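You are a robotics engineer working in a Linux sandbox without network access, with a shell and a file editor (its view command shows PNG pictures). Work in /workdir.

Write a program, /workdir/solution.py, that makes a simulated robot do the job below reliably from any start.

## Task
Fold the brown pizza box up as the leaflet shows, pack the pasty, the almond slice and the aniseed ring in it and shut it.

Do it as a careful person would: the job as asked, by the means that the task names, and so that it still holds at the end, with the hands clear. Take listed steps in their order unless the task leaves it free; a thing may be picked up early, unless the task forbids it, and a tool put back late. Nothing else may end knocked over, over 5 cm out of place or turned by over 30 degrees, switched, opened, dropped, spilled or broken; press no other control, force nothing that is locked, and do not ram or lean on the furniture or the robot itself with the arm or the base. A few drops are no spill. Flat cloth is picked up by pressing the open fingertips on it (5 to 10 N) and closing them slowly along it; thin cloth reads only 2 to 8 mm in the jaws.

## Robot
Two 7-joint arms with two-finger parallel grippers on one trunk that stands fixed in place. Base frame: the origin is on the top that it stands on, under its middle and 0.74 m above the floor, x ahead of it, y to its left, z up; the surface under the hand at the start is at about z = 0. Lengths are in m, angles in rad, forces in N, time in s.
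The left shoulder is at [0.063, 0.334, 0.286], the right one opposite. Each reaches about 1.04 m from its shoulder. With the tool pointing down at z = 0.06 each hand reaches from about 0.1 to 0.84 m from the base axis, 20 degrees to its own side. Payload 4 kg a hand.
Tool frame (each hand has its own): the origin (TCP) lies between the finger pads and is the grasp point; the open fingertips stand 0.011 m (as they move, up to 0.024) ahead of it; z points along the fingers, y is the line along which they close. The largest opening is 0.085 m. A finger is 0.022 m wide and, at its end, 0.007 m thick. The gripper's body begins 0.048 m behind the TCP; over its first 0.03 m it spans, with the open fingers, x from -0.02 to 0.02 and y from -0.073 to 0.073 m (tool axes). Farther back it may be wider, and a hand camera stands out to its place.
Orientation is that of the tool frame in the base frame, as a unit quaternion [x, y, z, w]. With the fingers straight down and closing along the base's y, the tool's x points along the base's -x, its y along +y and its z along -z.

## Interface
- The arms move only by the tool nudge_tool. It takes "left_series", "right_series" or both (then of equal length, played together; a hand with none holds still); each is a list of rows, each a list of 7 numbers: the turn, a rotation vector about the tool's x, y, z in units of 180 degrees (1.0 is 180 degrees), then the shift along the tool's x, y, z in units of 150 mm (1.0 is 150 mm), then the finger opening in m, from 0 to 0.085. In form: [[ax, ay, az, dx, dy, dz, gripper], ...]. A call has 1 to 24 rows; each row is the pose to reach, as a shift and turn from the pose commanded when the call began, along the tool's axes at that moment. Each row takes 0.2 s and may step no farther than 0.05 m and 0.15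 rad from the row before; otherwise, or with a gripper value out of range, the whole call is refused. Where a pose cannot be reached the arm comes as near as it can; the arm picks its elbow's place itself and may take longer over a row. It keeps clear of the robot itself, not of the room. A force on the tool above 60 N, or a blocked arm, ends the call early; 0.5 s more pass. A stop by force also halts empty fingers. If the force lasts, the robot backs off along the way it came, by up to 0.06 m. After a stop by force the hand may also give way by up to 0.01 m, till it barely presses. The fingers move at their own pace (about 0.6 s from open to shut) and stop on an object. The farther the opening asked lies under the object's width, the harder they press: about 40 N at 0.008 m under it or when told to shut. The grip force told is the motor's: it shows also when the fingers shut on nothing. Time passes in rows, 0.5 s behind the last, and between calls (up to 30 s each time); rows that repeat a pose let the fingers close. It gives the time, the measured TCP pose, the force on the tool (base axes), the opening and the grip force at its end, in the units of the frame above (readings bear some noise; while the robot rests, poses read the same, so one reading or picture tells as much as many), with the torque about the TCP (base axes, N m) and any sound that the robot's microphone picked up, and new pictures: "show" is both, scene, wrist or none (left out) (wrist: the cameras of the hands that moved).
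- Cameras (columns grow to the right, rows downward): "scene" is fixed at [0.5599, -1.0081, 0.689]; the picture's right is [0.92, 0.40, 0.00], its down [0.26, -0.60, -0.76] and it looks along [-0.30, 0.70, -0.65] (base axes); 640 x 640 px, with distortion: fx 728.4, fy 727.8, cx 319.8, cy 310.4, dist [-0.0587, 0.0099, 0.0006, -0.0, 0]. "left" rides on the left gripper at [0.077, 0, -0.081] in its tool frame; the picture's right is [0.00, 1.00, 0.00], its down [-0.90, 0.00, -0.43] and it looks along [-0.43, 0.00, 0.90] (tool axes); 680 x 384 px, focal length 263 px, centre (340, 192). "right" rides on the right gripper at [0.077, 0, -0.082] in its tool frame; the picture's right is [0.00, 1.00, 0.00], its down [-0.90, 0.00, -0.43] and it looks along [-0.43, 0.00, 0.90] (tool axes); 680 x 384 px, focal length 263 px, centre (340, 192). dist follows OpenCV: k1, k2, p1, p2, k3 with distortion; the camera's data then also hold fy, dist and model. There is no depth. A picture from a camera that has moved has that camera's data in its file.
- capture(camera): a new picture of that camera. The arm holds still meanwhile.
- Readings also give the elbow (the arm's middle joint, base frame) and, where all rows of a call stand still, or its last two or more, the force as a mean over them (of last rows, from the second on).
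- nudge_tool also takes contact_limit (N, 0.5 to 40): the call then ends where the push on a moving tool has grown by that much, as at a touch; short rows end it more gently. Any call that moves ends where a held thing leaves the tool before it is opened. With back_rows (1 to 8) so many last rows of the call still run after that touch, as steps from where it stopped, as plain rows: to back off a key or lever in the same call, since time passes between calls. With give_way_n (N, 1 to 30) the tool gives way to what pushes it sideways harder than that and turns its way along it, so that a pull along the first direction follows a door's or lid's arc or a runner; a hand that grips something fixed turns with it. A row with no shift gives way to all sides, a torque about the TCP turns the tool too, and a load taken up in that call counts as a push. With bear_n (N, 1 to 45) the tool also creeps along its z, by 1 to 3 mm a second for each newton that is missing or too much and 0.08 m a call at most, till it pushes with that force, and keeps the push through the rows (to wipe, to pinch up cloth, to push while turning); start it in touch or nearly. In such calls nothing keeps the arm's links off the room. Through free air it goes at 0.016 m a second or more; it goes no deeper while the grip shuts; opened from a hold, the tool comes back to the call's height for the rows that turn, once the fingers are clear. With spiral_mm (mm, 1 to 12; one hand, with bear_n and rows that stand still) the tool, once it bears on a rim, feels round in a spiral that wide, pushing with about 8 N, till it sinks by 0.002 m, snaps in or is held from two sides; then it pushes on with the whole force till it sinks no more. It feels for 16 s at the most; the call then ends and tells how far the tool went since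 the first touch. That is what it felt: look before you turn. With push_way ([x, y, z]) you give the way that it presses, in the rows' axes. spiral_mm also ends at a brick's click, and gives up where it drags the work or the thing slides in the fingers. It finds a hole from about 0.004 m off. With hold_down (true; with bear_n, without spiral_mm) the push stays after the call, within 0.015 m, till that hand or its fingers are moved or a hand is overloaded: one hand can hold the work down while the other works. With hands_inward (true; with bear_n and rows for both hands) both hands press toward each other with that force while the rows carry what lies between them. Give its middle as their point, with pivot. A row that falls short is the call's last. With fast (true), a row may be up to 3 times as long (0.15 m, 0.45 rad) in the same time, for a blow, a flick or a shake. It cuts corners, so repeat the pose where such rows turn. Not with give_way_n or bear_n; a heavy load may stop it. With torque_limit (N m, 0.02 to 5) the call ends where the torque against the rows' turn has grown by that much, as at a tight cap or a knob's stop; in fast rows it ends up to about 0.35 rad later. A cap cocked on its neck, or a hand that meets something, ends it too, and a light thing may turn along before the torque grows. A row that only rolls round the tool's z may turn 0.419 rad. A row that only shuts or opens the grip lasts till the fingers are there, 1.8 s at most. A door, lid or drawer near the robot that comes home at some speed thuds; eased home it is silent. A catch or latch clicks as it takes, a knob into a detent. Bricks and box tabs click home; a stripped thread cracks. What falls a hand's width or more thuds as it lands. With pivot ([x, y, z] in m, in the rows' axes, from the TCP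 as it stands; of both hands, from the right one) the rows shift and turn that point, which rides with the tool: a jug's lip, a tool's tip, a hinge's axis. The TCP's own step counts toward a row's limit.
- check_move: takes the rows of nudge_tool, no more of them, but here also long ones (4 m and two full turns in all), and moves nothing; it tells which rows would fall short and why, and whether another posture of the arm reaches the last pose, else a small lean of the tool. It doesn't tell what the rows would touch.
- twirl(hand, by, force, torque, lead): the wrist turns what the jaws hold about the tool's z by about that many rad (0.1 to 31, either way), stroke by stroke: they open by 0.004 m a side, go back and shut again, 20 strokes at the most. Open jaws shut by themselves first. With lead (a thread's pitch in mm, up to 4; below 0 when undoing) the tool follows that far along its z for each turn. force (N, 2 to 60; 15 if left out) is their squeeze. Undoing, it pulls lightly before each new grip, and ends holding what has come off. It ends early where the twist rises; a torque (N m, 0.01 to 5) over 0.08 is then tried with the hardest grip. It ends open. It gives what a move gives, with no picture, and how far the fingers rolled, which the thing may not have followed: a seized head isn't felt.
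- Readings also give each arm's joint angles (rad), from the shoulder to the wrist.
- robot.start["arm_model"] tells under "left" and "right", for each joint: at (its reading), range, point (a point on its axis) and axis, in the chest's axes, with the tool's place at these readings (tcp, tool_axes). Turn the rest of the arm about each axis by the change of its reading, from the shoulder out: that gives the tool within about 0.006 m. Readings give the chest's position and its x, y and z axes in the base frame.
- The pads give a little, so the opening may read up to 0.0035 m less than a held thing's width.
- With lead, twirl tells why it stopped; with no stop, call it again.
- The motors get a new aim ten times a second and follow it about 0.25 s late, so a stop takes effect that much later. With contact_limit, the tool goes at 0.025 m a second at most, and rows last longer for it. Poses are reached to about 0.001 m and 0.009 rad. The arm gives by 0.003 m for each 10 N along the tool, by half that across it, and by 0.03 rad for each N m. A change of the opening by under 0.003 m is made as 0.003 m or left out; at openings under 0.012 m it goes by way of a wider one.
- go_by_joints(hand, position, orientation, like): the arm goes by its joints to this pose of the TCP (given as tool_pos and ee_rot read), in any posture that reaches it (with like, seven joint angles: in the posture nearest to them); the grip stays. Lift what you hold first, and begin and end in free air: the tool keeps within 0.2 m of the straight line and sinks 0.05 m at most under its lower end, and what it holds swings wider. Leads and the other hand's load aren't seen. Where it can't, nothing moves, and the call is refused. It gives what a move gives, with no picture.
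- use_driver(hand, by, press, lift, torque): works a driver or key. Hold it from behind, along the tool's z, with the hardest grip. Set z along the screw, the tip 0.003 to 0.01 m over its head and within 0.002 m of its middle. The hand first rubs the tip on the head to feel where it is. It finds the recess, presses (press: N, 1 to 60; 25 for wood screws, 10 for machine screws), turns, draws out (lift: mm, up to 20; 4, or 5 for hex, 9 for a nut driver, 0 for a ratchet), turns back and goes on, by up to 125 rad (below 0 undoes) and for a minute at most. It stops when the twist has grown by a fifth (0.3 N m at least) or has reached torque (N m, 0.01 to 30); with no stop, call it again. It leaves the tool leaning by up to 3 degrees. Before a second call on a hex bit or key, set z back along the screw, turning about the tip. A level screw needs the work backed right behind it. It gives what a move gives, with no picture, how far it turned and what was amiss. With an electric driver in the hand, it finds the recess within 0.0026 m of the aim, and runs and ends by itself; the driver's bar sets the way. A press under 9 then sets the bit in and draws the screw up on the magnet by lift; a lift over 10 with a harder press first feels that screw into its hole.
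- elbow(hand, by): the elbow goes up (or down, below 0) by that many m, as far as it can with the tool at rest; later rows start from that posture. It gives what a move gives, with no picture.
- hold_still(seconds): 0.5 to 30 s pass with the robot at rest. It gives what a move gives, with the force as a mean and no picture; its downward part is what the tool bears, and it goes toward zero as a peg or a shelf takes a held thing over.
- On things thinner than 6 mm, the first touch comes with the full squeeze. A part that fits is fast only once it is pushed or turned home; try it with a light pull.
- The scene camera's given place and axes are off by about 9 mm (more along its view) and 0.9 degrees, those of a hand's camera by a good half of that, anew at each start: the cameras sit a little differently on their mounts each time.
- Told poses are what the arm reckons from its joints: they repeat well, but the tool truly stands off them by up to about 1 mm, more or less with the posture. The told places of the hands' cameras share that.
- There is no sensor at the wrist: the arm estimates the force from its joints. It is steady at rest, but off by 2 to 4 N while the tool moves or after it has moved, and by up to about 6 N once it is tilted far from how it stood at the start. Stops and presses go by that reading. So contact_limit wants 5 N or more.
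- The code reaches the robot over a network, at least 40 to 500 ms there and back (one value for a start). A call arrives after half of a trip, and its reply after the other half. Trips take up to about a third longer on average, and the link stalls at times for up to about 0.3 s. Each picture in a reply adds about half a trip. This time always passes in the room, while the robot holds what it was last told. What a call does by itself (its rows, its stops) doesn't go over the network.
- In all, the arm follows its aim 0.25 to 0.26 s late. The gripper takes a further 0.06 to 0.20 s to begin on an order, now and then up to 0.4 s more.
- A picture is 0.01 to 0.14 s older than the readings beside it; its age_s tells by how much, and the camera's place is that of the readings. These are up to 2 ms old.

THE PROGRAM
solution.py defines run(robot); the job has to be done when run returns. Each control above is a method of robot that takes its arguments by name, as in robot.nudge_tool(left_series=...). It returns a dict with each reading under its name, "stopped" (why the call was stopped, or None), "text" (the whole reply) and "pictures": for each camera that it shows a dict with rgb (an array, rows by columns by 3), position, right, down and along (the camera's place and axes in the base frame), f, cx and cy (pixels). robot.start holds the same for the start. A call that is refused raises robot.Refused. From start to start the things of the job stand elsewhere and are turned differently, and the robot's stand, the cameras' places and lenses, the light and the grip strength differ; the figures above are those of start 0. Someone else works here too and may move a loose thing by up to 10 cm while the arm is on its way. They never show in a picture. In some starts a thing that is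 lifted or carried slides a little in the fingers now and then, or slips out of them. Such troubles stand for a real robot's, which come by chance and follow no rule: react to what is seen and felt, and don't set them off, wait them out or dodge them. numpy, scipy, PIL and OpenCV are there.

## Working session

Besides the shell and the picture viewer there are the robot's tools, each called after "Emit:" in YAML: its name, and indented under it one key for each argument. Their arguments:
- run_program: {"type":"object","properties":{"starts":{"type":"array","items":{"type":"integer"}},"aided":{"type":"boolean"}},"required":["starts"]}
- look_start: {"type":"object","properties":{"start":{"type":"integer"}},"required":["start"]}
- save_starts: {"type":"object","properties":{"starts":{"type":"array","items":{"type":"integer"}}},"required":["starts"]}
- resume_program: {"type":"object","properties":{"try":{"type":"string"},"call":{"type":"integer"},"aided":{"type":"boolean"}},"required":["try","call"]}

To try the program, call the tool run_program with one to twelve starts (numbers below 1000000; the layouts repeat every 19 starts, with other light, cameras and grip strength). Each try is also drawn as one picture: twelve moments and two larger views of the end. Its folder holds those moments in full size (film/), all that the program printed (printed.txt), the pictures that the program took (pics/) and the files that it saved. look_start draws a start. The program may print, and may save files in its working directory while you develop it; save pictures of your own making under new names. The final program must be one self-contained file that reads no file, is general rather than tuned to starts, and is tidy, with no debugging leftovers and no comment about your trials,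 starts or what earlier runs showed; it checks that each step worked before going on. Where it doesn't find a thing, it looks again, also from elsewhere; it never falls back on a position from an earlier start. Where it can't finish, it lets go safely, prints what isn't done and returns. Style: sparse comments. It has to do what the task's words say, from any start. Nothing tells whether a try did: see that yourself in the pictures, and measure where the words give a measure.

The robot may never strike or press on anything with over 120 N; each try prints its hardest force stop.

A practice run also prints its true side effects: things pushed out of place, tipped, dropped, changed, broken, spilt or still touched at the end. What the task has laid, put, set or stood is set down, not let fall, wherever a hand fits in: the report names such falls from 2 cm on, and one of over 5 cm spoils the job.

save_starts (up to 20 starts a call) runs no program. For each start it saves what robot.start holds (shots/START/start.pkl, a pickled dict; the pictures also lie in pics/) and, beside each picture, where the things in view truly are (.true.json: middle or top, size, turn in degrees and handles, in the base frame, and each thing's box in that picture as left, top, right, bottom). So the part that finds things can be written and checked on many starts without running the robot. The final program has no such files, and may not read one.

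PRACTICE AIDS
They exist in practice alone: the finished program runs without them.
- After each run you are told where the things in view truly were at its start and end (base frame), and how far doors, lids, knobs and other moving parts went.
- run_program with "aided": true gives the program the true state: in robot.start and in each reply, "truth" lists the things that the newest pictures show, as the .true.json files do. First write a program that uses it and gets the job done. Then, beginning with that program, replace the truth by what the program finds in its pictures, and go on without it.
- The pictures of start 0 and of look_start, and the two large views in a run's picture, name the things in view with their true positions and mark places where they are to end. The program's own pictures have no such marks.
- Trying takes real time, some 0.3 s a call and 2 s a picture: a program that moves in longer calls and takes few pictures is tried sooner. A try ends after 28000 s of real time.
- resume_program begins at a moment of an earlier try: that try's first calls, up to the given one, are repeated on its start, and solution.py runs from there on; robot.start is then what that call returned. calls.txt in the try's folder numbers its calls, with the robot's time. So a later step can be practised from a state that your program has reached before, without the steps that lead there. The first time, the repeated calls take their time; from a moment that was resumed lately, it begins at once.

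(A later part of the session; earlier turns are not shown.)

View /workdir/pics/m0.png

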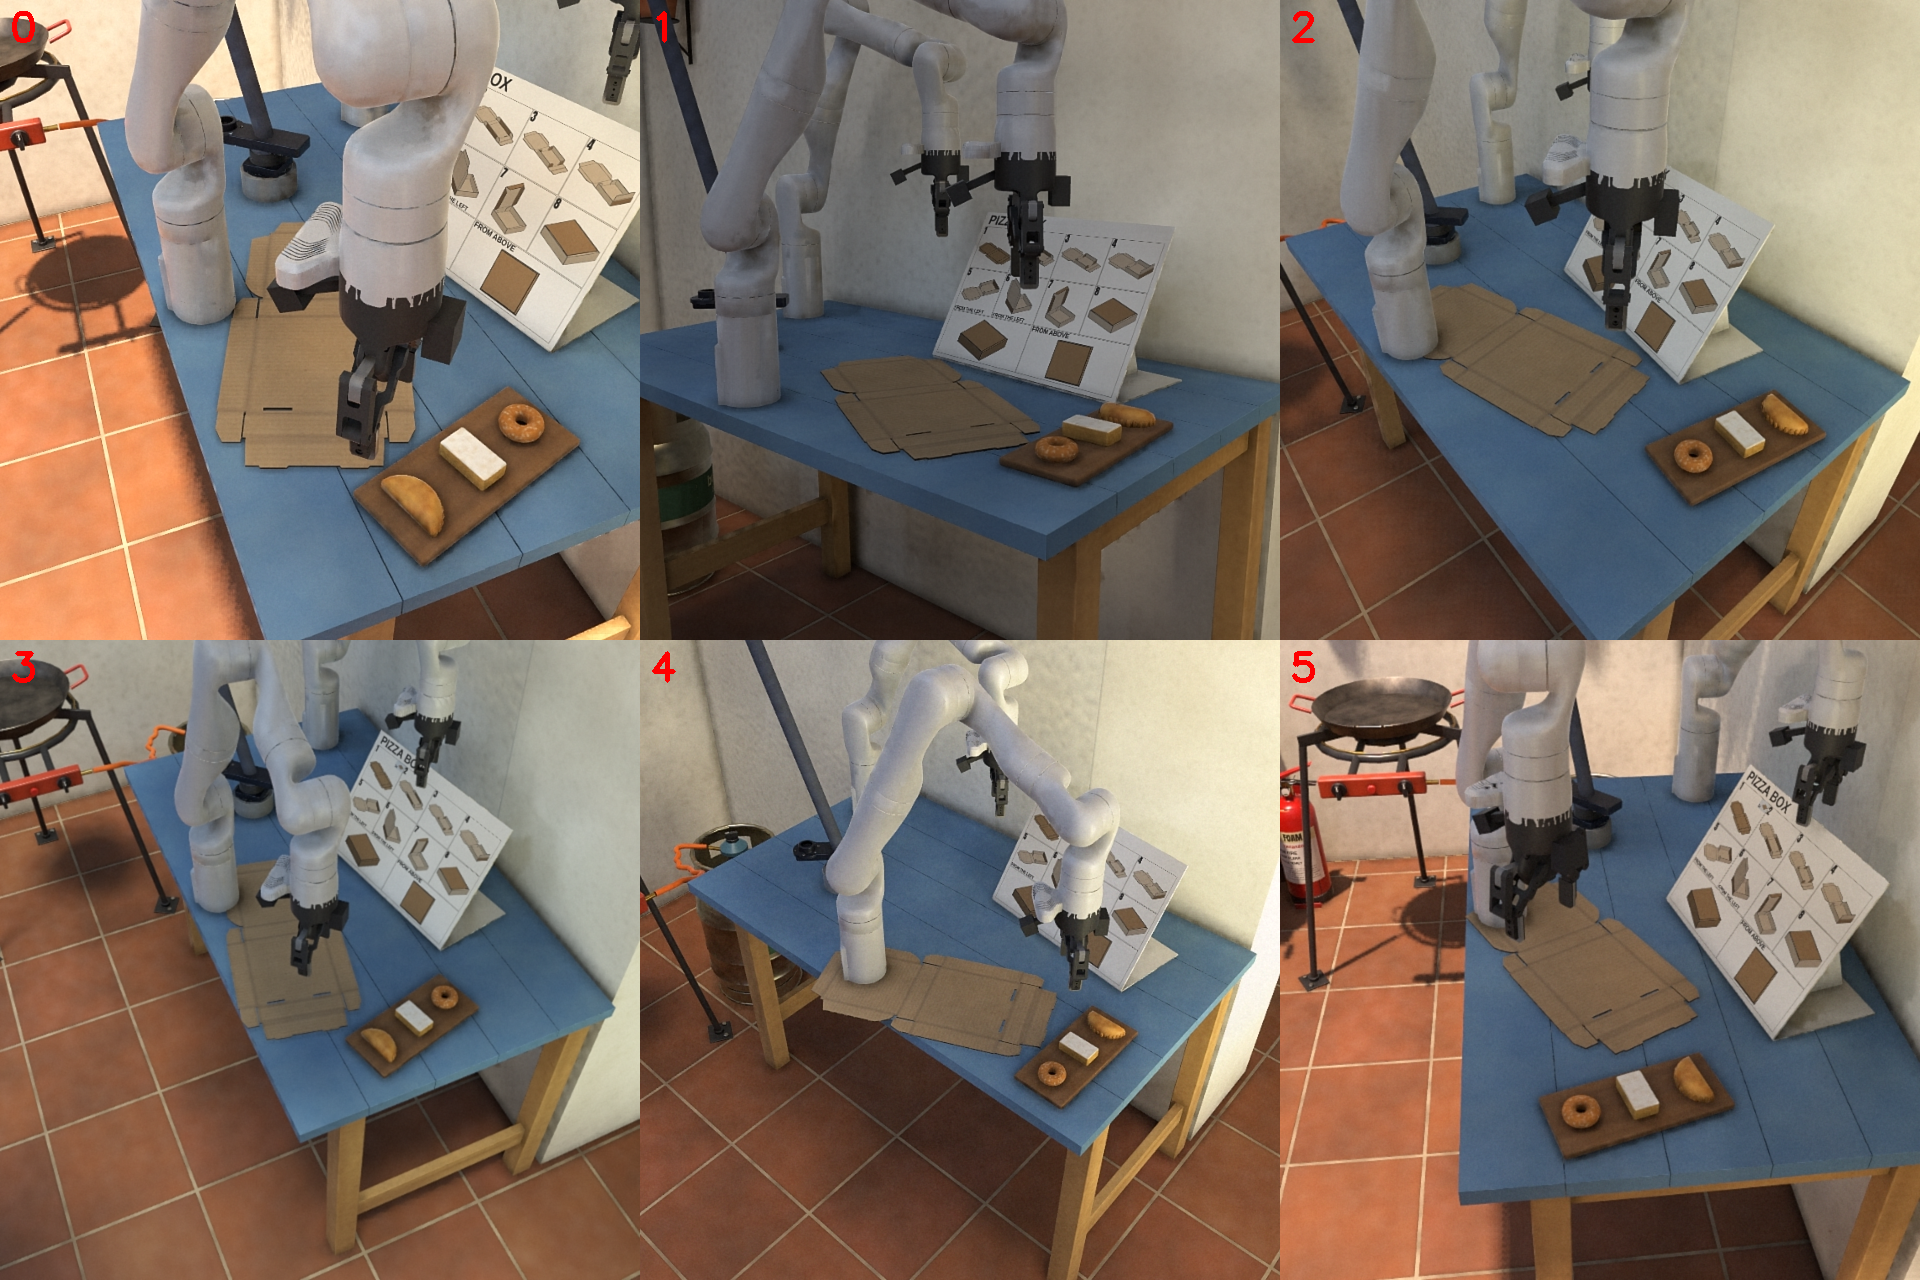

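View /workdir/pics/m1.png

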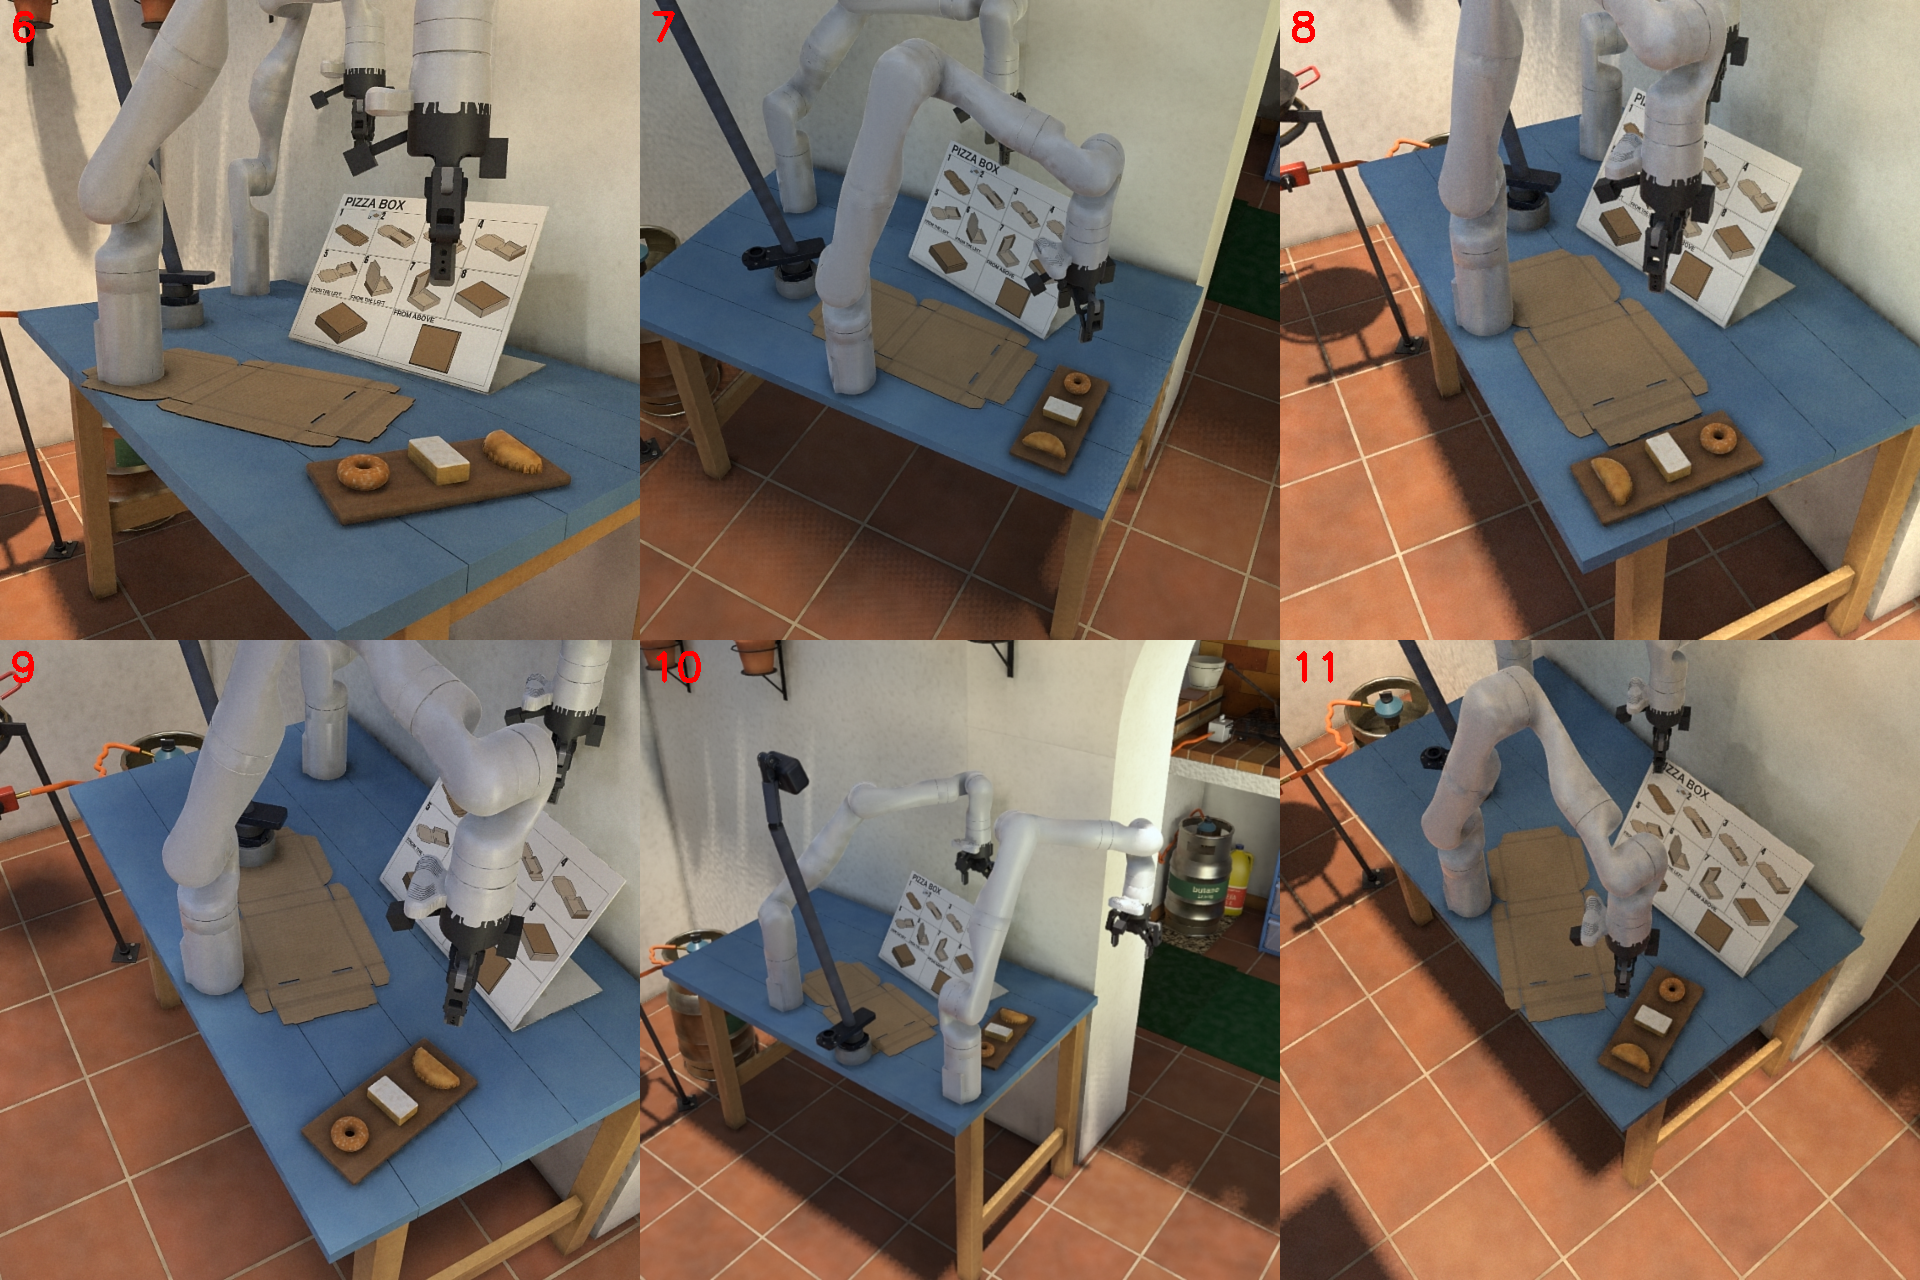

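View /workdir/pics/m2.png

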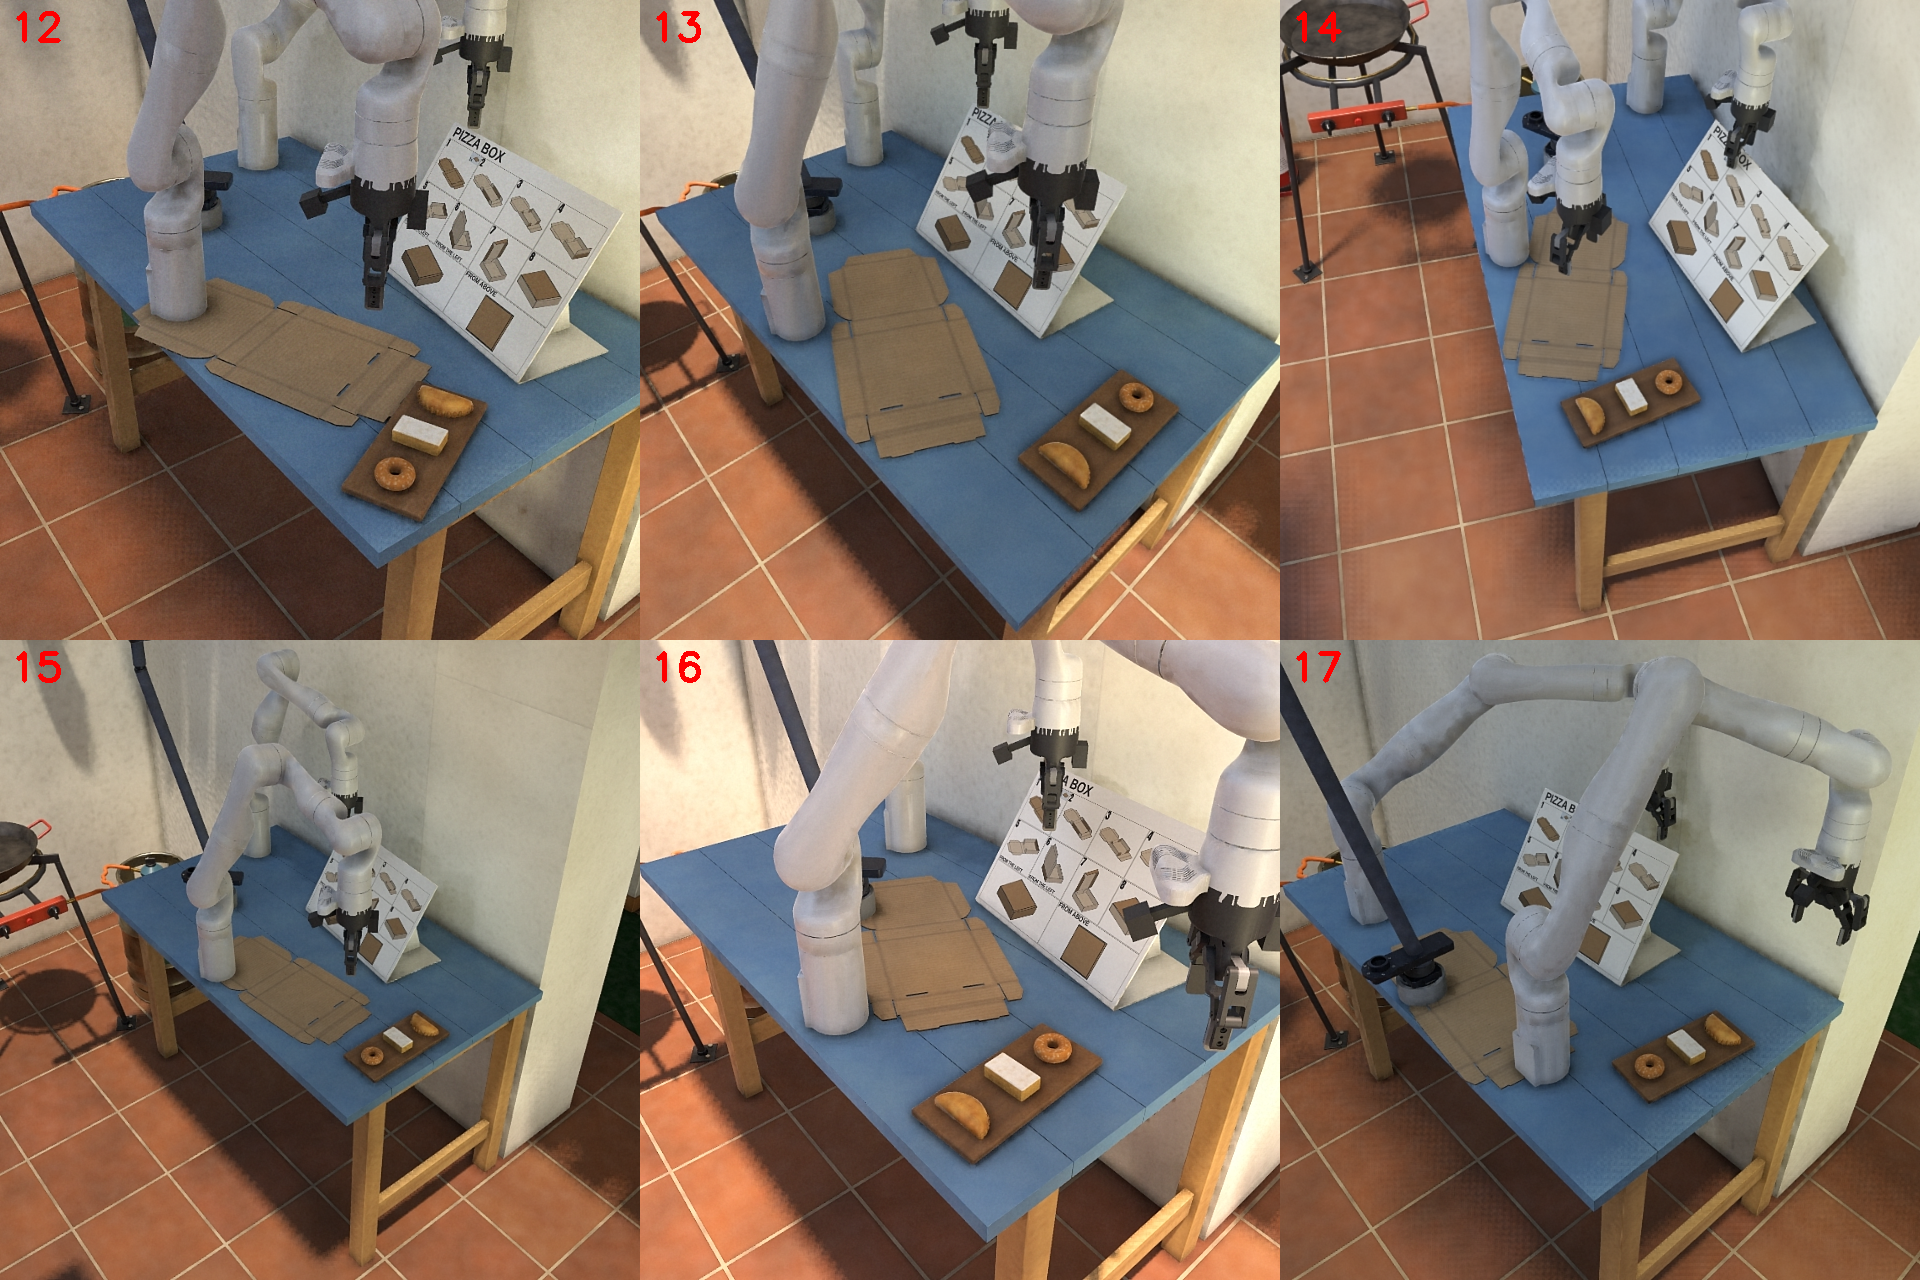

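```bash
cd /workdir; python3 -c "
import json,pickle
for s in range(19):
    th={}
    for c in ['scene','left','right']:
        for t in json.load(open(f'shots/{s}/pics/000_{c}.true.json'))['things']: th[t['name']]=t
    d=pickle.load(open(f'shots/{s}/start.pkl','rb'))
    print(s,d['left_tool_pos'],d['right_tool_pos'],d['pictures']['scene']['position'],d['pictures']['scene']['f'],d['arm_model']['left']['point'][0],d['arm_model']['right']['point'][0],d['chest position'])
    for n in ['brown pizza box','pasty','almond slice','aniseed ring','baking board','brown pizza box leaflet']:
        if n in th: print('    ',n,th[n]['centre'],th[n]['size'],th[n]['yaw'])
    if s==1:
        for n,t in th.items(): print(t)
"
```

```text
0 [0.5415, -0.0459, 0.3113] [0.4364, -0.6129, 0.2346] [ 0.5599 -1.0081  0.689 ] 728.4 [0.06, 0.33, -0.1283] [0.06, -0.33, -0.1283] [0.0001, -0.0001, 0.2859]
     brown pizza box [0.263, -0.376, 0.002] [0.173, 0.183, 0.003] 23.0
     pasty [0.459, -0.542, 0.023] [0.084, 0.037, 0.022] -28.0
     almond slice [0.499, -0.469, 0.023] [0.07, 0.038, 0.022] -28.0
     aniseed ring [0.539, -0.394, 0.022] [0.054, 0.051, 0.02] -28.0
     baking board [0.499, -0.469, 0.006] [0.115, 0.26, 0.012] -28.0
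     brown pizza box leaflet [0.42, -0.046, 0.133] [0.42, 0.193, 0.265] -32.0
1 [0.3754, -0.0144, 0.2365] [0.4571, -0.5944, 0.2374] [ 0.3294 -1.5802  0.3911] 819.0 [0.06, 0.33, -0.1283] [0.06, -0.33, -0.1283] [-0.0001, -0.0001, 0.2858]
     brown pizza box [0.345, -0.419, 0.002] [0.173, 0.183, 0.003] 17.0
     pasty [0.609, -0.513, 0.023] [0.084, 0.037, 0.022] 137.0
     almond slice [0.553, -0.574, 0.023] [0.07, 0.038, 0.022] 137.0
     aniseed ring [0.495, -0.637, 0.022] [0.054, 0.051, 0.02] 137.0
     baking board [0.553, -0.574, 0.006] [0.115, 0.26, 0.012] 137.0
     brown pizza box leaflet [0.563, -0.186, 0.133] [0.42, 0.193, 0.265] -50.0
{'name': 'brown pizza box', 'centre': [0.345, -0.419, 0.002], 'size': [0.173, 0.183, 0.003], 'yaw': 17.0, 'tilt': 0, 'foot_top_z': [0.0, 0.003], 'box': [409, 0, 601, 138]}
{'name': 'pasty', 'centre': [0.609, -0.513, 0.023], 'size': [0.084, 0.037, 0.022], 'yaw': 137.0, 'tilt': 0, 'foot_top_z': [0.012, 0.034], 'box': [376, 230, 428, 275]}
{'name': 'brown pizza box inside', 'top': [0.344, -0.417, 0.003], 'size': [0.146, 0.146], 'yaw': 17.0}
{'name': 'almond slice', 'centre': [0.553, -0.574, 0.023], 'size': [0.07, 0.038, 0.022], 'yaw': 137.0, 'tilt': 0, 'foot_top_z': [0.012, 0.034], 'box': [326, 187, 383, 243]}
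{'name': 'aniseed ring', 'centre': [0.495, -0.637, 0.022], 'size': [0.054, 0.051, 0.02], 'yaw': 137.0, 'tilt': 0, 'foot_top_z': [0.012, 0.032], 'box': [282, 152, 326, 195]}
{'name': 'brown pizza box inner wall', 'centre': [0.391, -0.567, 0.002], 'handles': [[0.394, -0.577, 0.002]], 'moves': 'turns', 'axis': [-0.96, -0.3, 0.0], 'pivot': [0.385, -0.549, 0.002], 'now': 0.0, 'shut_open': [90.0, 0.0], 'box': [325, 0, 395, 152]}
{'name': 'baking board', 'centre': [0.553, -0.574, 0.006], 'size': [0.115, 0.26, 0.012], 'yaw': 137.0, 'tilt': 0, 'foot_top_z': [0.0, 0.012], 'box': [251, 112, 446, 283]}
{'name': 'brown pizza box wall top', 'centre': [0.384, -0.546, 0.002], 'moves': 'turns', 'axis': [-0.96, -0.3, 0.0], 'pivot': [0.383, -0.543, 0.002], 'now': 0.0, 'shut_open': [90.0, 0.0], 'box': [362, 0, 400, 146]}
{'name': 'brown pizza box right front ear', 'centre': [0.478, -0.494, 0.002], 'handles': [[0.48, -0.512, 0.002]], 'moves': 'turns', 'axis': [-0.96, -0.3, 0.0], 'pivot': [0.472, -0.471, 0.002], 'now': 0.0, 'shut_open': [90.0, 0.0], 'box': [395, 139, 438, 170]}
{'name': 'brown pizza box front wall', 'centre': [0.377, -0.525, 0.002], 'moves': 'turns', 'axis': [-0.96, -0.3, 0.0], 'pivot': [0.372, -0.506, 0.002], 'now': -0.0, 'shut_open': [90.0, 0.0], 'box': [369, 0, 432, 147]}
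{'name': 'brown pizza box lid flap', 'centre': [0.251, -0.116, 0.002], 'handles': [[0.248, -0.109, 0.002]], 'moves': 'turns', 'axis': [0.96, 0.3, 0.0], 'pivot': [0.255, -0.13, 0.002], 'now': 0.0, 'shut_open': [90.0, 0.0]}
{'name': 'brown pizza box right lid wing', 'centre': [0.372, -0.181, 0.002], 'handles': [[0.377, -0.171, 0.002]], 'moves': 'turns', 'axis': [0.3, -0.96, 0.0], 'pivot': [0.359, -0.188, 0.002], 'now': 0.0, 'shut_open': [90.0, 0.0], 'box': [636, 60, 680, 90]}
{'name': 'brown pizza box leaflet', 'centre': [0.563, -0.186, 0.133], 'size': [0.42, 0.193, 0.265], 'yaw': -50.0, 'tilt': 0, 'foot_top_z': [0.0, 0.265], 'box': [464, 124, 680, 384]}
{'name': 'brown pizza box left front ear', 'centre': [0.277, -0.557, 0.002], 'handles': [[0.29, -0.571, 0.002]], 'moves': 'turns', 'axis': [-0.96, -0.3, 0.0], 'pivot': [0.269, -0.534, 0.002], 'now': 0.0, 'shut_open': [90.0, 0.0]}
{'name': 'brown pizza box right side', 'centre': [0.446, -0.387, 0.002], 'moves': 'turns', 'axis': [0.3, -0.96, 0.0], 'pivot': [0.427, -0.393, 0.002], 'now': 0.0, 'shut_open': [90.0, 0.0], 'box': [433, 90, 591, 165]}
{'name': 'brown pizza box lid', 'centre': [0.28, -0.212, 0.002], 'moves': 'turns', 'axis': [0.96, 0.3, 0.0], 'pivot': [0.306, -0.295, 0.002], 'now': 0.0, 'shut_open': [90.0, 0.0], 'box': [632, 0, 680, 74]}
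2 [0.3761, -0.0123, 0.2797] [0.4388, -0.5921, 0.3082] [ 0.4603 -1.0992  0.6393] 573.3 [0.06, 0.33, -0.1283] [0.06, -0.33, -0.1283] [0.0, -0.0002, 0.2859]
     brown pizza box [0.301, -0.355, 0.002] [0.173, 0.183, 0.003] 60.0
     pasty [0.693, -0.457, 0.023] [0.084, 0.037, 0.022] 125.0
     almond slice [0.624, -0.505, 0.023] [0.07, 0.038, 0.022] 125.0
     aniseed ring [0.555, -0.553, 0.022] [0.054, 0.051, 0.02] 125.0
     baking board [0.624, -0.505, 0.006] [0.115, 0.26, 0.012] 125.0
     brown pizza box leaflet [0.495, -0.156, 0.133] [0.42, 0.193, 0.265] -54.0
3 [0.4515, -0.0853, 0.2898] [0.4099, -0.6313, 0.2841] [ 0.7343 -1.4577  1.3036] 819.0 [0.06, 0.33, -0.1283] [0.06, -0.33, -0.1283] [0.0, 0.0001, 0.2857]
     brown pizza box [0.291, -0.461, 0.002] [0.173, 0.183, 0.003] 33.0
     pasty [0.532, -0.587, 0.023] [0.084, 0.037, 0.022] -30.0
     almond slice [0.573, -0.514, 0.023] [0.07, 0.038, 0.022] -30.0
     aniseed ring [0.615, -0.44, 0.022] [0.054, 0.051, 0.02] -30.0
     baking board [0.573, -0.514, 0.006] [0.115, 0.26, 0.012] -30.0
     brown pizza box leaflet [0.451, -0.109, 0.133] [0.42, 0.193, 0.265] -34.0
4 [0.374, -0.0371, 0.242] [0.4458, -0.606, 0.2402] [ 0.1725 -1.6588  1.204 ] 819.0 [0.06, 0.33, -0.1283] [0.06, -0.33, -0.1283] [0.0, -0.0001, 0.2857]
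     brown pizza box [0.279, -0.443, 0.002] [0.173, 0.183, 0.003] 69.0
     pasty [0.542, -0.549, 0.023] [0.084, 0.037, 0.022] 134.0
     almond slice [0.482, -0.607, 0.023] [0.07, 0.038, 0.022] 134.0
     aniseed ring [0.421, -0.666, 0.022] [0.054, 0.051, 0.02] 134.0
     baking board [0.482, -0.607, 0.006] [0.115, 0.26, 0.012] 134.0
     brown pizza box leaflet [0.562, -0.206, 0.133] [0.42, 0.193, 0.265] -54.0
5 [0.5373, -0.0807, 0.2859] [0.4391, -0.6242, 0.328] [ 0.9851 -1.2146  0.8864] 819.0 [0.06, 0.33, -0.1283] [0.06, -0.33, -0.1283] [-0.0001, 0.0001, 0.2859]
     brown pizza box [0.317, -0.361, 0.002] [0.173, 0.183, 0.003] 72.0
     pasty [0.584, -0.481, 0.023] [0.084, 0.037, 0.022] 150.0
     almond slice [0.543, -0.554, 0.023] [0.07, 0.038, 0.022] 150.0
     aniseed ring [0.5, -0.627, 0.022] [0.054, 0.051, 0.02] 150.0
     baking board [0.543, -0.554, 0.006] [0.115, 0.26, 0.012] 150.0
     brown pizza box leaflet [0.501, -0.121, 0.133] [0.42, 0.193, 0.265] -32.0
6 [0.3757, -0.0223, 0.3362] [0.5171, -0.5868, 0.2339] [ 0.5036 -1.237   0.3342] 645.0 [0.06, 0.33, -0.1283] [0.06, -0.33, -0.1283] [-0.0002, 0.0001, 0.2858]
     brown pizza box [0.305, -0.368, 0.002] [0.173, 0.183, 0.003] 72.0
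     pasty [0.598, -0.534, 0.023] [0.084, 0.037, 0.022] 118.0
     almond slice [0.524, -0.573, 0.023] [0.07, 0.038, 0.022] 118.0
     aniseed ring [0.449, -0.613, 0.022] [0.054, 0.051, 0.02] 118.0
     baking board [0.524, -0.573, 0.006] [0.115, 0.26, 0.012] 118.0
     brown pizza box leaflet [0.475, -0.11, 0.133] [0.42, 0.193, 0.265] -34.0
7 [0.453, -0.0764, 0.3293] [0.4144, -0.5804, 0.2933] [-0.1023 -1.4904  1.2554] 819.0 [0.06, 0.33, -0.1283] [0.06, -0.33, -0.1283] [0.0001, -0.0001, 0.2858]
     brown pizza box [0.275, -0.311, 0.002] [0.173, 0.183, 0.003] 42.0
     pasty [0.37, -0.621, 0.023] [0.084, 0.037, 0.022] -44.0
     almond slice [0.428, -0.561, 0.023] [0.07, 0.038, 0.022] -44.0
     aniseed ring [0.488, -0.5, 0.022] [0.054, 0.051, 0.02] -44.0
     baking board [0.428, -0.561, 0.006] [0.115, 0.26, 0.012] -44.0
     brown pizza box leaflet [0.46, -0.114, 0.133] [0.42, 0.193, 0.265] -61.0
8 [0.3724, -0.0527, 0.3293] [0.4084, -0.4757, 0.2958] [ 0.5938 -1.3276  0.9139] 819.0 [0.06, 0.33, -0.1283] [0.06, -0.33, -0.1283] [-0.0, -0.0003, 0.2858]
     brown pizza box [0.294, -0.369, 0.002] [0.173, 0.183, 0.003] 44.0
     pasty [0.387, -0.618, 0.023] [0.084, 0.037, 0.022] -46.0
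     almond slice [0.447, -0.56, 0.023] [0.07, 0.038, 0.022] -46.0
     aniseed ring [0.509, -0.502, 0.022] [0.054, 0.051, 0.02] -46.0
     baking board [0.447, -0.56, 0.006] [0.115, 0.26, 0.012] -46.0
     brown pizza box leaflet [0.339, -0.033, 0.133] [0.42, 0.193, 0.265] -33.0
9 [0.5431, -0.0103, 0.2852] [0.4749, -0.5152, 0.3026] [ 0.5041 -1.1895  1.0376] 819.0 [0.06, 0.33, -0.1283] [0.06, -0.33, -0.1283] [0.0001, 0.0001, 0.2859]
     brown pizza box [0.176, -0.214, 0.002] [0.173, 0.183, 0.003] 34.0
     pasty [0.452, -0.436, 0.023] [0.084, 0.037, 0.022] 148.0
     almond slice [0.408, -0.507, 0.023] [0.07, 0.038, 0.022] 148.0
     aniseed ring [0.362, -0.579, 0.022] [0.054, 0.051, 0.02] 148.0
     baking board [0.408, -0.507, 0.006] [0.115, 0.26, 0.012] 148.0
     brown pizza box leaflet [0.482, -0.092, 0.133] [0.42, 0.193, 0.265] -45.0
10 [0.5429, -0.0203, 0.2998] [0.4739, -0.5619, 0.3123] [-1.1932 -1.301   1.3982] 819.0 [0.06, 0.33, -0.1283] [0.06, -0.33, -0.1283] [-0.0, -0.0001, 0.2858]
     brown pizza box [0.169, 0.058, 0.002] [0.173, 0.183, 0.003] -14.0
     pasty [0.374, -0.266, 0.023] [0.084, 0.037, 0.022] 99.0
     almond slice [0.292, -0.278, 0.023] [0.07, 0.038, 0.022] 99.0
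     aniseed ring [0.208, -0.291, 0.022] [0.054, 0.051, 0.02] 99.0
     brown pizza box leaflet [0.454, 0.055, 0.133] [0.42, 0.193, 0.265] -103.0
11 [0.4513, -0.0878, 0.2691] [0.4274, -0.6194, 0.2607] [ 0.4476 -1.3488  1.5363] 819.0 [0.06, 0.33, -0.1283] [0.06, -0.33, -0.1283] [-0.0, 0.0, 0.2858]
     brown pizza box [0.263, -0.429, 0.002] [0.173, 0.183, 0.003] 18.0
     pasty [0.459, -0.672, 0.023] [0.084, 0.037, 0.022] -24.0
     almond slice [0.492, -0.596, 0.023] [0.07, 0.038, 0.022] -24.0
     aniseed ring [0.526, -0.518, 0.022] [0.054, 0.051, 0.02] -24.0
     baking board [0.492, -0.596, 0.006] [0.115, 0.26, 0.012] -24.0
     brown pizza box leaflet [0.573, -0.255, 0.133] [0.42, 0.193, 0.265] -39.0
12 [0.5421, -0.0338, 0.2846] [0.4197, -0.6242, 0.2662] [ 0.4739 -1.495   0.7859] 819.0 [0.06, 0.33, -0.1283] [0.06, -0.33, -0.1283] [0.0, 0.0001, 0.2857]
     brown pizza box [0.313, -0.437, 0.002] [0.173, 0.183, 0.003] 66.0
     pasty [0.52, -0.545, 0.023] [0.084, 0.037, 0.022] 160.0
     almond slice [0.492, -0.623, 0.023] [0.07, 0.038, 0.022] 160.0
     aniseed ring [0.463, -0.703, 0.022] [0.054, 0.051, 0.02] 160.0
     baking board [0.492, -0.623, 0.006] [0.115, 0.26, 0.012] 160.0
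     brown pizza box leaflet [0.591, -0.23, 0.133] [0.42, 0.193, 0.265] -54.0
13 [0.3747, -0.0301, 0.3275] [0.4598, -0.4818, 0.2853] [ 0.3862 -1.0437  0.7003] 560.7 [0.06, 0.33, -0.1283] [0.06, -0.33, -0.1283] [-0.0001, -0.0, 0.286]
     brown pizza box [0.275, -0.416, 0.002] [0.173, 0.183, 0.003] 19.0
     pasty [0.527, -0.6, 0.023] [0.084, 0.037, 0.022] -44.0
     almond slice [0.584, -0.54, 0.023] [0.07, 0.038, 0.022] -44.0
     aniseed ring [0.643, -0.479, 0.022] [0.054, 0.051, 0.02] -44.0
     baking board [0.584, -0.54, 0.006] [0.115, 0.26, 0.012] -44.0
     brown pizza box leaflet [0.442, -0.115, 0.133] [0.42, 0.193, 0.265] -51.0
14 [0.4601, -0.0096, 0.2501] [0.3637, -0.5175, 0.3425] [ 0.8817 -1.3515  1.3914] 819.0 [0.06, 0.33, -0.1283] [0.06, -0.33, -0.1283] [-0.0, 0.0001, 0.2858]
     brown pizza box [0.269, -0.413, 0.002] [0.173, 0.183, 0.003] 25.0
     pasty [0.454, -0.612, 0.023] [0.084, 0.037, 0.022] -34.0
     almond slice [0.501, -0.543, 0.023] [0.07, 0.038, 0.022] -34.0
     aniseed ring [0.548, -0.472, 0.022] [0.054, 0.051, 0.02] -34.0
     baking board [0.501, -0.543, 0.006] [0.115, 0.26, 0.012] -34.0
     brown pizza box leaflet [0.518, -0.118, 0.133] [0.42, 0.193, 0.265] -34.0
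15 [0.3763, -0.0128, 0.2675] [0.4455, -0.6388, 0.3182] [ 0.5201 -2.067   1.4314] 819.0 [0.06, 0.33, -0.1283] [0.06, -0.33, -0.1283] [-0.0001, 0.0, 0.2858]
     brown pizza box [0.306, -0.419, 0.002] [0.173, 0.183, 0.003] 51.0
     pasty [0.618, -0.518, 0.023] [0.084, 0.037, 0.022] 135.0
     almond slice [0.56, -0.578, 0.023] [0.07, 0.038, 0.022] 135.0
     aniseed ring [0.5, -0.638, 0.022] [0.054, 0.051, 0.02] 135.0
     baking board [0.56, -0.578, 0.006] [0.115, 0.26, 0.012] 135.0
     brown pizza box leaflet [0.468, -0.113, 0.133] [0.42, 0.193, 0.265] -52.0
16 [0.3718, -0.0567, 0.2389] [0.5207, -0.5746, 0.2351] [ 0.327  -1.1145  0.6406] 666.6 [0.06, 0.33, -0.1283] [0.06, -0.33, -0.1283] [0.0001, -0.0001, 0.2859]
     brown pizza box [0.189, -0.168, 0.002] [0.173, 0.183, 0.003] 20.0
     pasty [0.276, -0.525, 0.023] [0.084, 0.037, 0.022] -41.0
     almond slice [0.331, -0.462, 0.023] [0.07, 0.038, 0.022] -41.0
     aniseed ring [0.386, -0.398, 0.022] [0.054, 0.051, 0.02] -41.0
     baking board [0.331, -0.462, 0.006] [0.115, 0.26, 0.012] -41.0
     brown pizza box leaflet [0.442, -0.05, 0.133] [0.42, 0.193, 0.265] -55.0
17 [0.5336, -0.1018, 0.2392] [0.4897, -0.5755, 0.2485] [-0.4655 -1.0222  0.9299] 691.3 [0.06, 0.33, -0.1283] [0.06, -0.33, -0.1283] [0.0, 0.0, 0.2857]
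     brown pizza box [0.06, -0.16, 0.002] [0.173, 0.183, 0.003] -5.0
     pasty [0.356, -0.493, 0.023] [0.084, 0.037, 0.022] 82.0
     almond slice [0.273, -0.482, 0.023] [0.07, 0.038, 0.022] 82.0
     aniseed ring [0.189, -0.471, 0.022] [0.054, 0.051, 0.02] 82.0
     baking board [0.273, -0.482, 0.006] [0.115, 0.26, 0.012] 82.0
     brown pizza box leaflet [0.412, -0.047, 0.133] [0.42, 0.193, 0.265] -89.0
18 [0.4529, -0.0807, 0.3417] [0.4447, -0.5677, 0.2995] [ 0.1478 -1.1042  1.1232] 819.0 [0.06, 0.33, -0.1283] [0.06, -0.33, -0.1283] [-0.0, -0.0, 0.2858]
     brown pizza box [0.278, -0.421, 0.002] [0.173, 0.183, 0.003] 44.0
     pasty [0.636, -0.512, 0.023] [0.084, 0.037, 0.022] 115.0
     almond slice [0.56, -0.547, 0.023] [0.07, 0.038, 0.022] 115.0
     aniseed ring [0.482, -0.582, 0.022] [0.054, 0.051, 0.02] 115.0
     baking board [0.56, -0.547, 0.006] [0.115, 0.26, 0.012] 115.0
     brown pizza box leaflet [0.444, -0.128, 0.133] [0.42, 0.193, 0.265] -59.0
```

```bash
cd /workdir; mkdir -p dev; cat > dev/lib0.py <<'EOF'
import numpy as np, cv2, json, pickle
from scipy.spatial.transform import Rotation as Rot, Slerp

def unit(v):
    v=np.asarray(v,float); return v/np.linalg.norm(v)
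def frame(z,x):
    z=unit(z); x=np.asarray(x,float); x=unit(x-z*(x@z)); return np.column_stack([x,np.cross(z,x),z])

class Bot:
    def __init__(s,robot):
        s.r=robot; s.last=robot.start
        s.p={h:np.array(robot.start[h+'_tool_pos']) for h in('left','right')}
        s.R={h:Rot.from_quat(robot.start[h+'_ee_rot']).as_matrix() for h in('left','right')}
        s.g={h:min(0.085,max(0,robot.start[h+'_finger_gap'])) for h in('left','right')}
    def go(s,h,p=None,R=None,g=None,step=0.04,turn=0.14,**kw):
        p=s.p[h] if p is None else np.asarray(p,float); R=s.R[h] if R is None else R; g=s.g[h] if g is None else g
        p0,R0=s.p[h],s.R[h]
        rv=Rot.from_matrix(R0.T@R).as_rotvec()
        n=max(1,int(np.ceil(max(np.linalg.norm(p-p0)/step,np.linalg.norm(rv)/turn))))
        poses=[(p0+(p-p0)*k/n,R0@Rot.from_rotvec(rv*k/n).as_matrix()) for k in range(1,n+1)]
        for i in range(0,n,24):
            ch=poses[i:i+24]; a,A=s.p[h],s.R[h]
            rows=[[*(Rot.from_matrix(A.T@Q).as_rotvec()/np.pi),*(A.T@(q-a)/0.15),g] for q,Q in ch]
            rows=[[float(v) for v in r] for r in rows]
            s.last=s.r.nudge_tool(**{h+'_series':rows},**kw)
            s.p[h],s.R[h]=ch[-1]; s.g[h]=g
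        return s.last
EOF
cat dev/lib0.py > solution.py; cat >> solution.py <<'EOF'

def run(robot):
    b=Bot(robot)
    T={t['name']:t for t in robot.start['truth']}
    L=T['brown pizza box leaflet']; a=np.radians(L['yaw']); c=np.array(L['centre'])
    ux=np.array([np.cos(a),np.sin(a),0]); uy=np.array([-np.sin(a),np.cos(a),0]); Z=np.array([0,0,1.])
    def campose(cam,target,xdir):
        al=unit(target-cam); d=-np.asarray(xdir); d=unit(d-al*(d@al))
        z=0.902*al-0.431*d; x=-0.431*al-0.902*d
        R=frame(z,x); return cam-R@np.array([0.077,0,-0.082]),R
    print(b.go('left',[0.35,0.2,0.45])['text'])
    n=unit(-uy*0.85+Z*0.5); up=np.cross(n,ux)
    b.go('right',[0.35,-0.45,0.3])
    for du,dv,d in [(0,0,0.27),(-0.1,0.05,0.17),(0.1,0.05,0.17),(0.1,-0.02,0.17),(-0.1,-0.02,0.17)]:
        t=c+ux*du+up*dv-uy*0.02
        p,R=campose(t+n*d,t,Z)
        if d>0.2:
            r=robot.go_by_joints(hand='right',position=list(p),orientation=list(Rot.from_matrix(R).as_quat())); print(r['text'])
            b.p['right'],b.R['right']=p,R
        r=b.go('right',p,R,show='wrist'); print(p,r['text'])
    B=T['brown pizza box']; a=np.radians(B['yaw']); c=np.array(B['centre'])
    ux=np.array([np.cos(a),np.sin(a),0]); uy=np.array([-np.sin(a),np.cos(a),0])
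    for du,dv,d in [(0.0,0.05,0.4),(0,-0.1,0.2),(0,0,0.2),(0.03,0.12,0.22),(0.05,0.25,0.25)]:
        t=c+ux*du+uy*dv
        p,R=campose(t+Z*d,t,uy)
        r=b.go('right',p,R,show='both'); print(p,r['text']); print(r['truth'])
EOF
```

```text
(no output)
```

Emit:
run_program:
  starts: [1]
  aided: true

```text
start 1: the program crashed; ended at 4 s after 3 calls; force stops 0; side effects: none; picture: runs/002_start1/film.png
truly, at the start (base frame, m): brown pizza box middle [0.345, -0.419, 0.002], turned 17.0 degrees; pasty middle [0.609, -0.513, 0.023], turned 137.0 degrees; brown pizza box inside top [0.344, -0.417, 0.003], turned 17.0 degrees; almond slice middle [0.553, -0.574, 0.023], turned 137.0 degrees; aniseed ring middle [0.495, -0.637, 0.022], turned 137.0 degrees; brown pizza box inner wall middle [0.391, -0.567, 0.002], turned to 0.0 degrees (shut 90.0, open 0.0); baking board middle [0.553, -0.574, 0.006], turned 137.0 degrees; brown pizza box wall top middle [0.384, -0.546, 0.002], turned to 0.0 degrees (shut 90.0, open 0.0); brown pizza box right front ear middle [0.478, -0.494, 0.002], turned to 0.0 degrees (shut 90.0, open 0.0); brown pizza box front wall middle [0.377, -0.525, 0.002], turned to -0.0 degrees (shut 90.0, open 0.0); brown pizza box lid flap middle [0.251, -0.116, 0.002], turned to 0.0 degrees (shut 90.0, open 0.0); brown pizza box right lid wing middle [0.372, -0.181, 0.002], turned to 0.0 degrees (shut 90.0, open 0.0); brown pizza box leaflet middle [0.563, -0.186, 0.133], turned -50.0 degrees; brown pizza box left front ear middle [0.277, -0.557, 0.002], turned to 0.0 degrees (shut 90.0, open 0.0); brown pizza box right side middle [0.446, -0.387, 0.002], turned to 0.0 degrees (shut 90.0, open 0.0); brown pizza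 box lid middle [0.28, -0.212, 0.002], turned to 0.0 degrees (shut 90.0, open 0.0)
truly, at the end (base frame, m): brown pizza box middle [0.345, -0.419, 0.002], turned 17.0 degrees; pasty middle [0.609, -0.513, 0.023], turned 137.0 degrees; brown pizza box inside top [0.344, -0.417, 0.003], turned 17.0 degrees; almond slice middle [0.553, -0.574, 0.023], turned 137.0 degrees; aniseed ring middle [0.495, -0.637, 0.022], turned 137.0 degrees; brown pizza box front wall middle [0.377, -0.525, 0.002], turned to -0.0 degrees (shut 90.0, open 0.0); brown pizza box wall top middle [0.384, -0.546, 0.002], turned to 0.0 degrees (shut 90.0, open 0.0); brown pizza box left side middle [0.244, -0.45, 0.002], turned to 0.0 degrees (shut 90.0, open 0.0); brown pizza box right side middle [0.446, -0.387, 0.002], turned to 0.0 degrees (shut 90.0, open 0.0); brown pizza box inner wall middle [0.391, -0.567, 0.002], turned to 0.0 degrees (shut 90.0, open 0.0); brown pizza box left front ear middle [0.277, -0.557, 0.002], turned to 0.0 degrees (shut 90.0, open 0.0); brown pizza box right front ear middle [0.478, -0.494, 0.002], turned to 0.0 degrees (shut 90.0, open 0.0); brown pizza box back wall middle [0.312, -0.313, 0.002], turned to -0.0 degrees (shut 90.0, open 0.0); brown pizza box left back ear middle [0.211, -0.345, 0.002], turned to 0.0 degrees (shut 90.0, open 0.0); brown pizza box right back ear middle [0.413, -0.283, 0.002], turned to 0.0 degrees (shut 90.0, open 0.0); baking board middle [0.553, -0.574, 0.006], turned 137.0 degrees
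truly, parts that move: brown pizza box inner wall turns from 90 (shut) to 0 (open) degrees: 0 at the start, 0 to 0 on the way, 0 at the end; brown pizza box wall top turns from 90 (shut) to 0 (open) degrees: 0 at the start, 0 to 0 on the way, 0 at the end; brown pizza box right front ear turns from 90 (shut) to 0 (open) degrees: 0 at the start, 0 to 0 on the way, 0 at the end; brown pizza box front wall turns from 90 (shut) to 0 (open) degrees: -0 at the start, -0 to -0 on the way, -0 at the end; brown pizza box lid flap turns from 90 (shut) to 0 (open) degrees: 0 at the start, 0 to 0 on the way, 0 at the end; brown pizza box right lid wing turns from 90 (shut) to 0 (open) degrees: 0 at the start, 0 to 0 on the way, 0 at the end; brown pizza box left front ear turns from 90 (shut) to 0 (open) degrees: 0 at the start, 0 to 0 on the way, 0 at the end; brown pizza box right side turns from 90 (shut) to 0 (open) degrees: 0 at the start, 0 to 0 on the way, 0 at the end
t: 2.2
left_tool_pos: [0.3495, 0.2002, 0.4508]
left_ee_rot: [-0.001, 1.0, -0.002, 0.001]
left_ft_force: [-0.2, -1.8, 0.9]
left_moment: [0.25, 0.0, 0.19]
left_finger_gap: 0.0852
left_finger_force: 0.1
left_joint angles: [0.571, 0.01, 0.159, 1.388, -0.005, 1.738, 2.728]
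left_elbow: [0.0677, 0.3309, 0.707]
right_tool_pos: [0.4571, -0.5944, 0.2374]
right_ee_rot: [-0.001, 1.0, 0.0, -0.001]
right_ft_force: [0.0, 0.0, 0.2]
right_moment: [-0.02, 0.01, 0.01]
right_finger_gap: 0.0852
right_finger_force: 0.1
right_joint angles: [-0.344, 0.466, 0.375, 1.506, -0.176, 1.204, -2.395]
right_elbow: [0.238, -0.3999, 0.661]
left joints allow a turn about the tool's z of: [0.175, -5.76]
chest position: [-0.0001, -0.0001, 0.2858]
chest axes: [[1.0, 0.0, 0.0], [0.0, 1.0, 0.0], [0.0, 0.0, 1.0]]
Traceback (most recent call last):
  File "solution.py", line 45, in run
    r=robot.go_by_joints(hand='right',position=list(p),orientation=list(Rot.from_matrix(R).as_quat())); print(r['text'])
Refused: it found no way there; nothing moved
```

```bash
cd /workdir; sed -i 's/p,R=campose(t+n\*d,t,Z)/p,R=campose(t+n*d,t,-Z)/; s/n=unit(-uy\*0.85+Z\*0.5)/n=unit(-uy*0.7+Z*0.7)/; s/if d>0.2:/if d>1.2:/' solution.py
```

```text
(no output)
```

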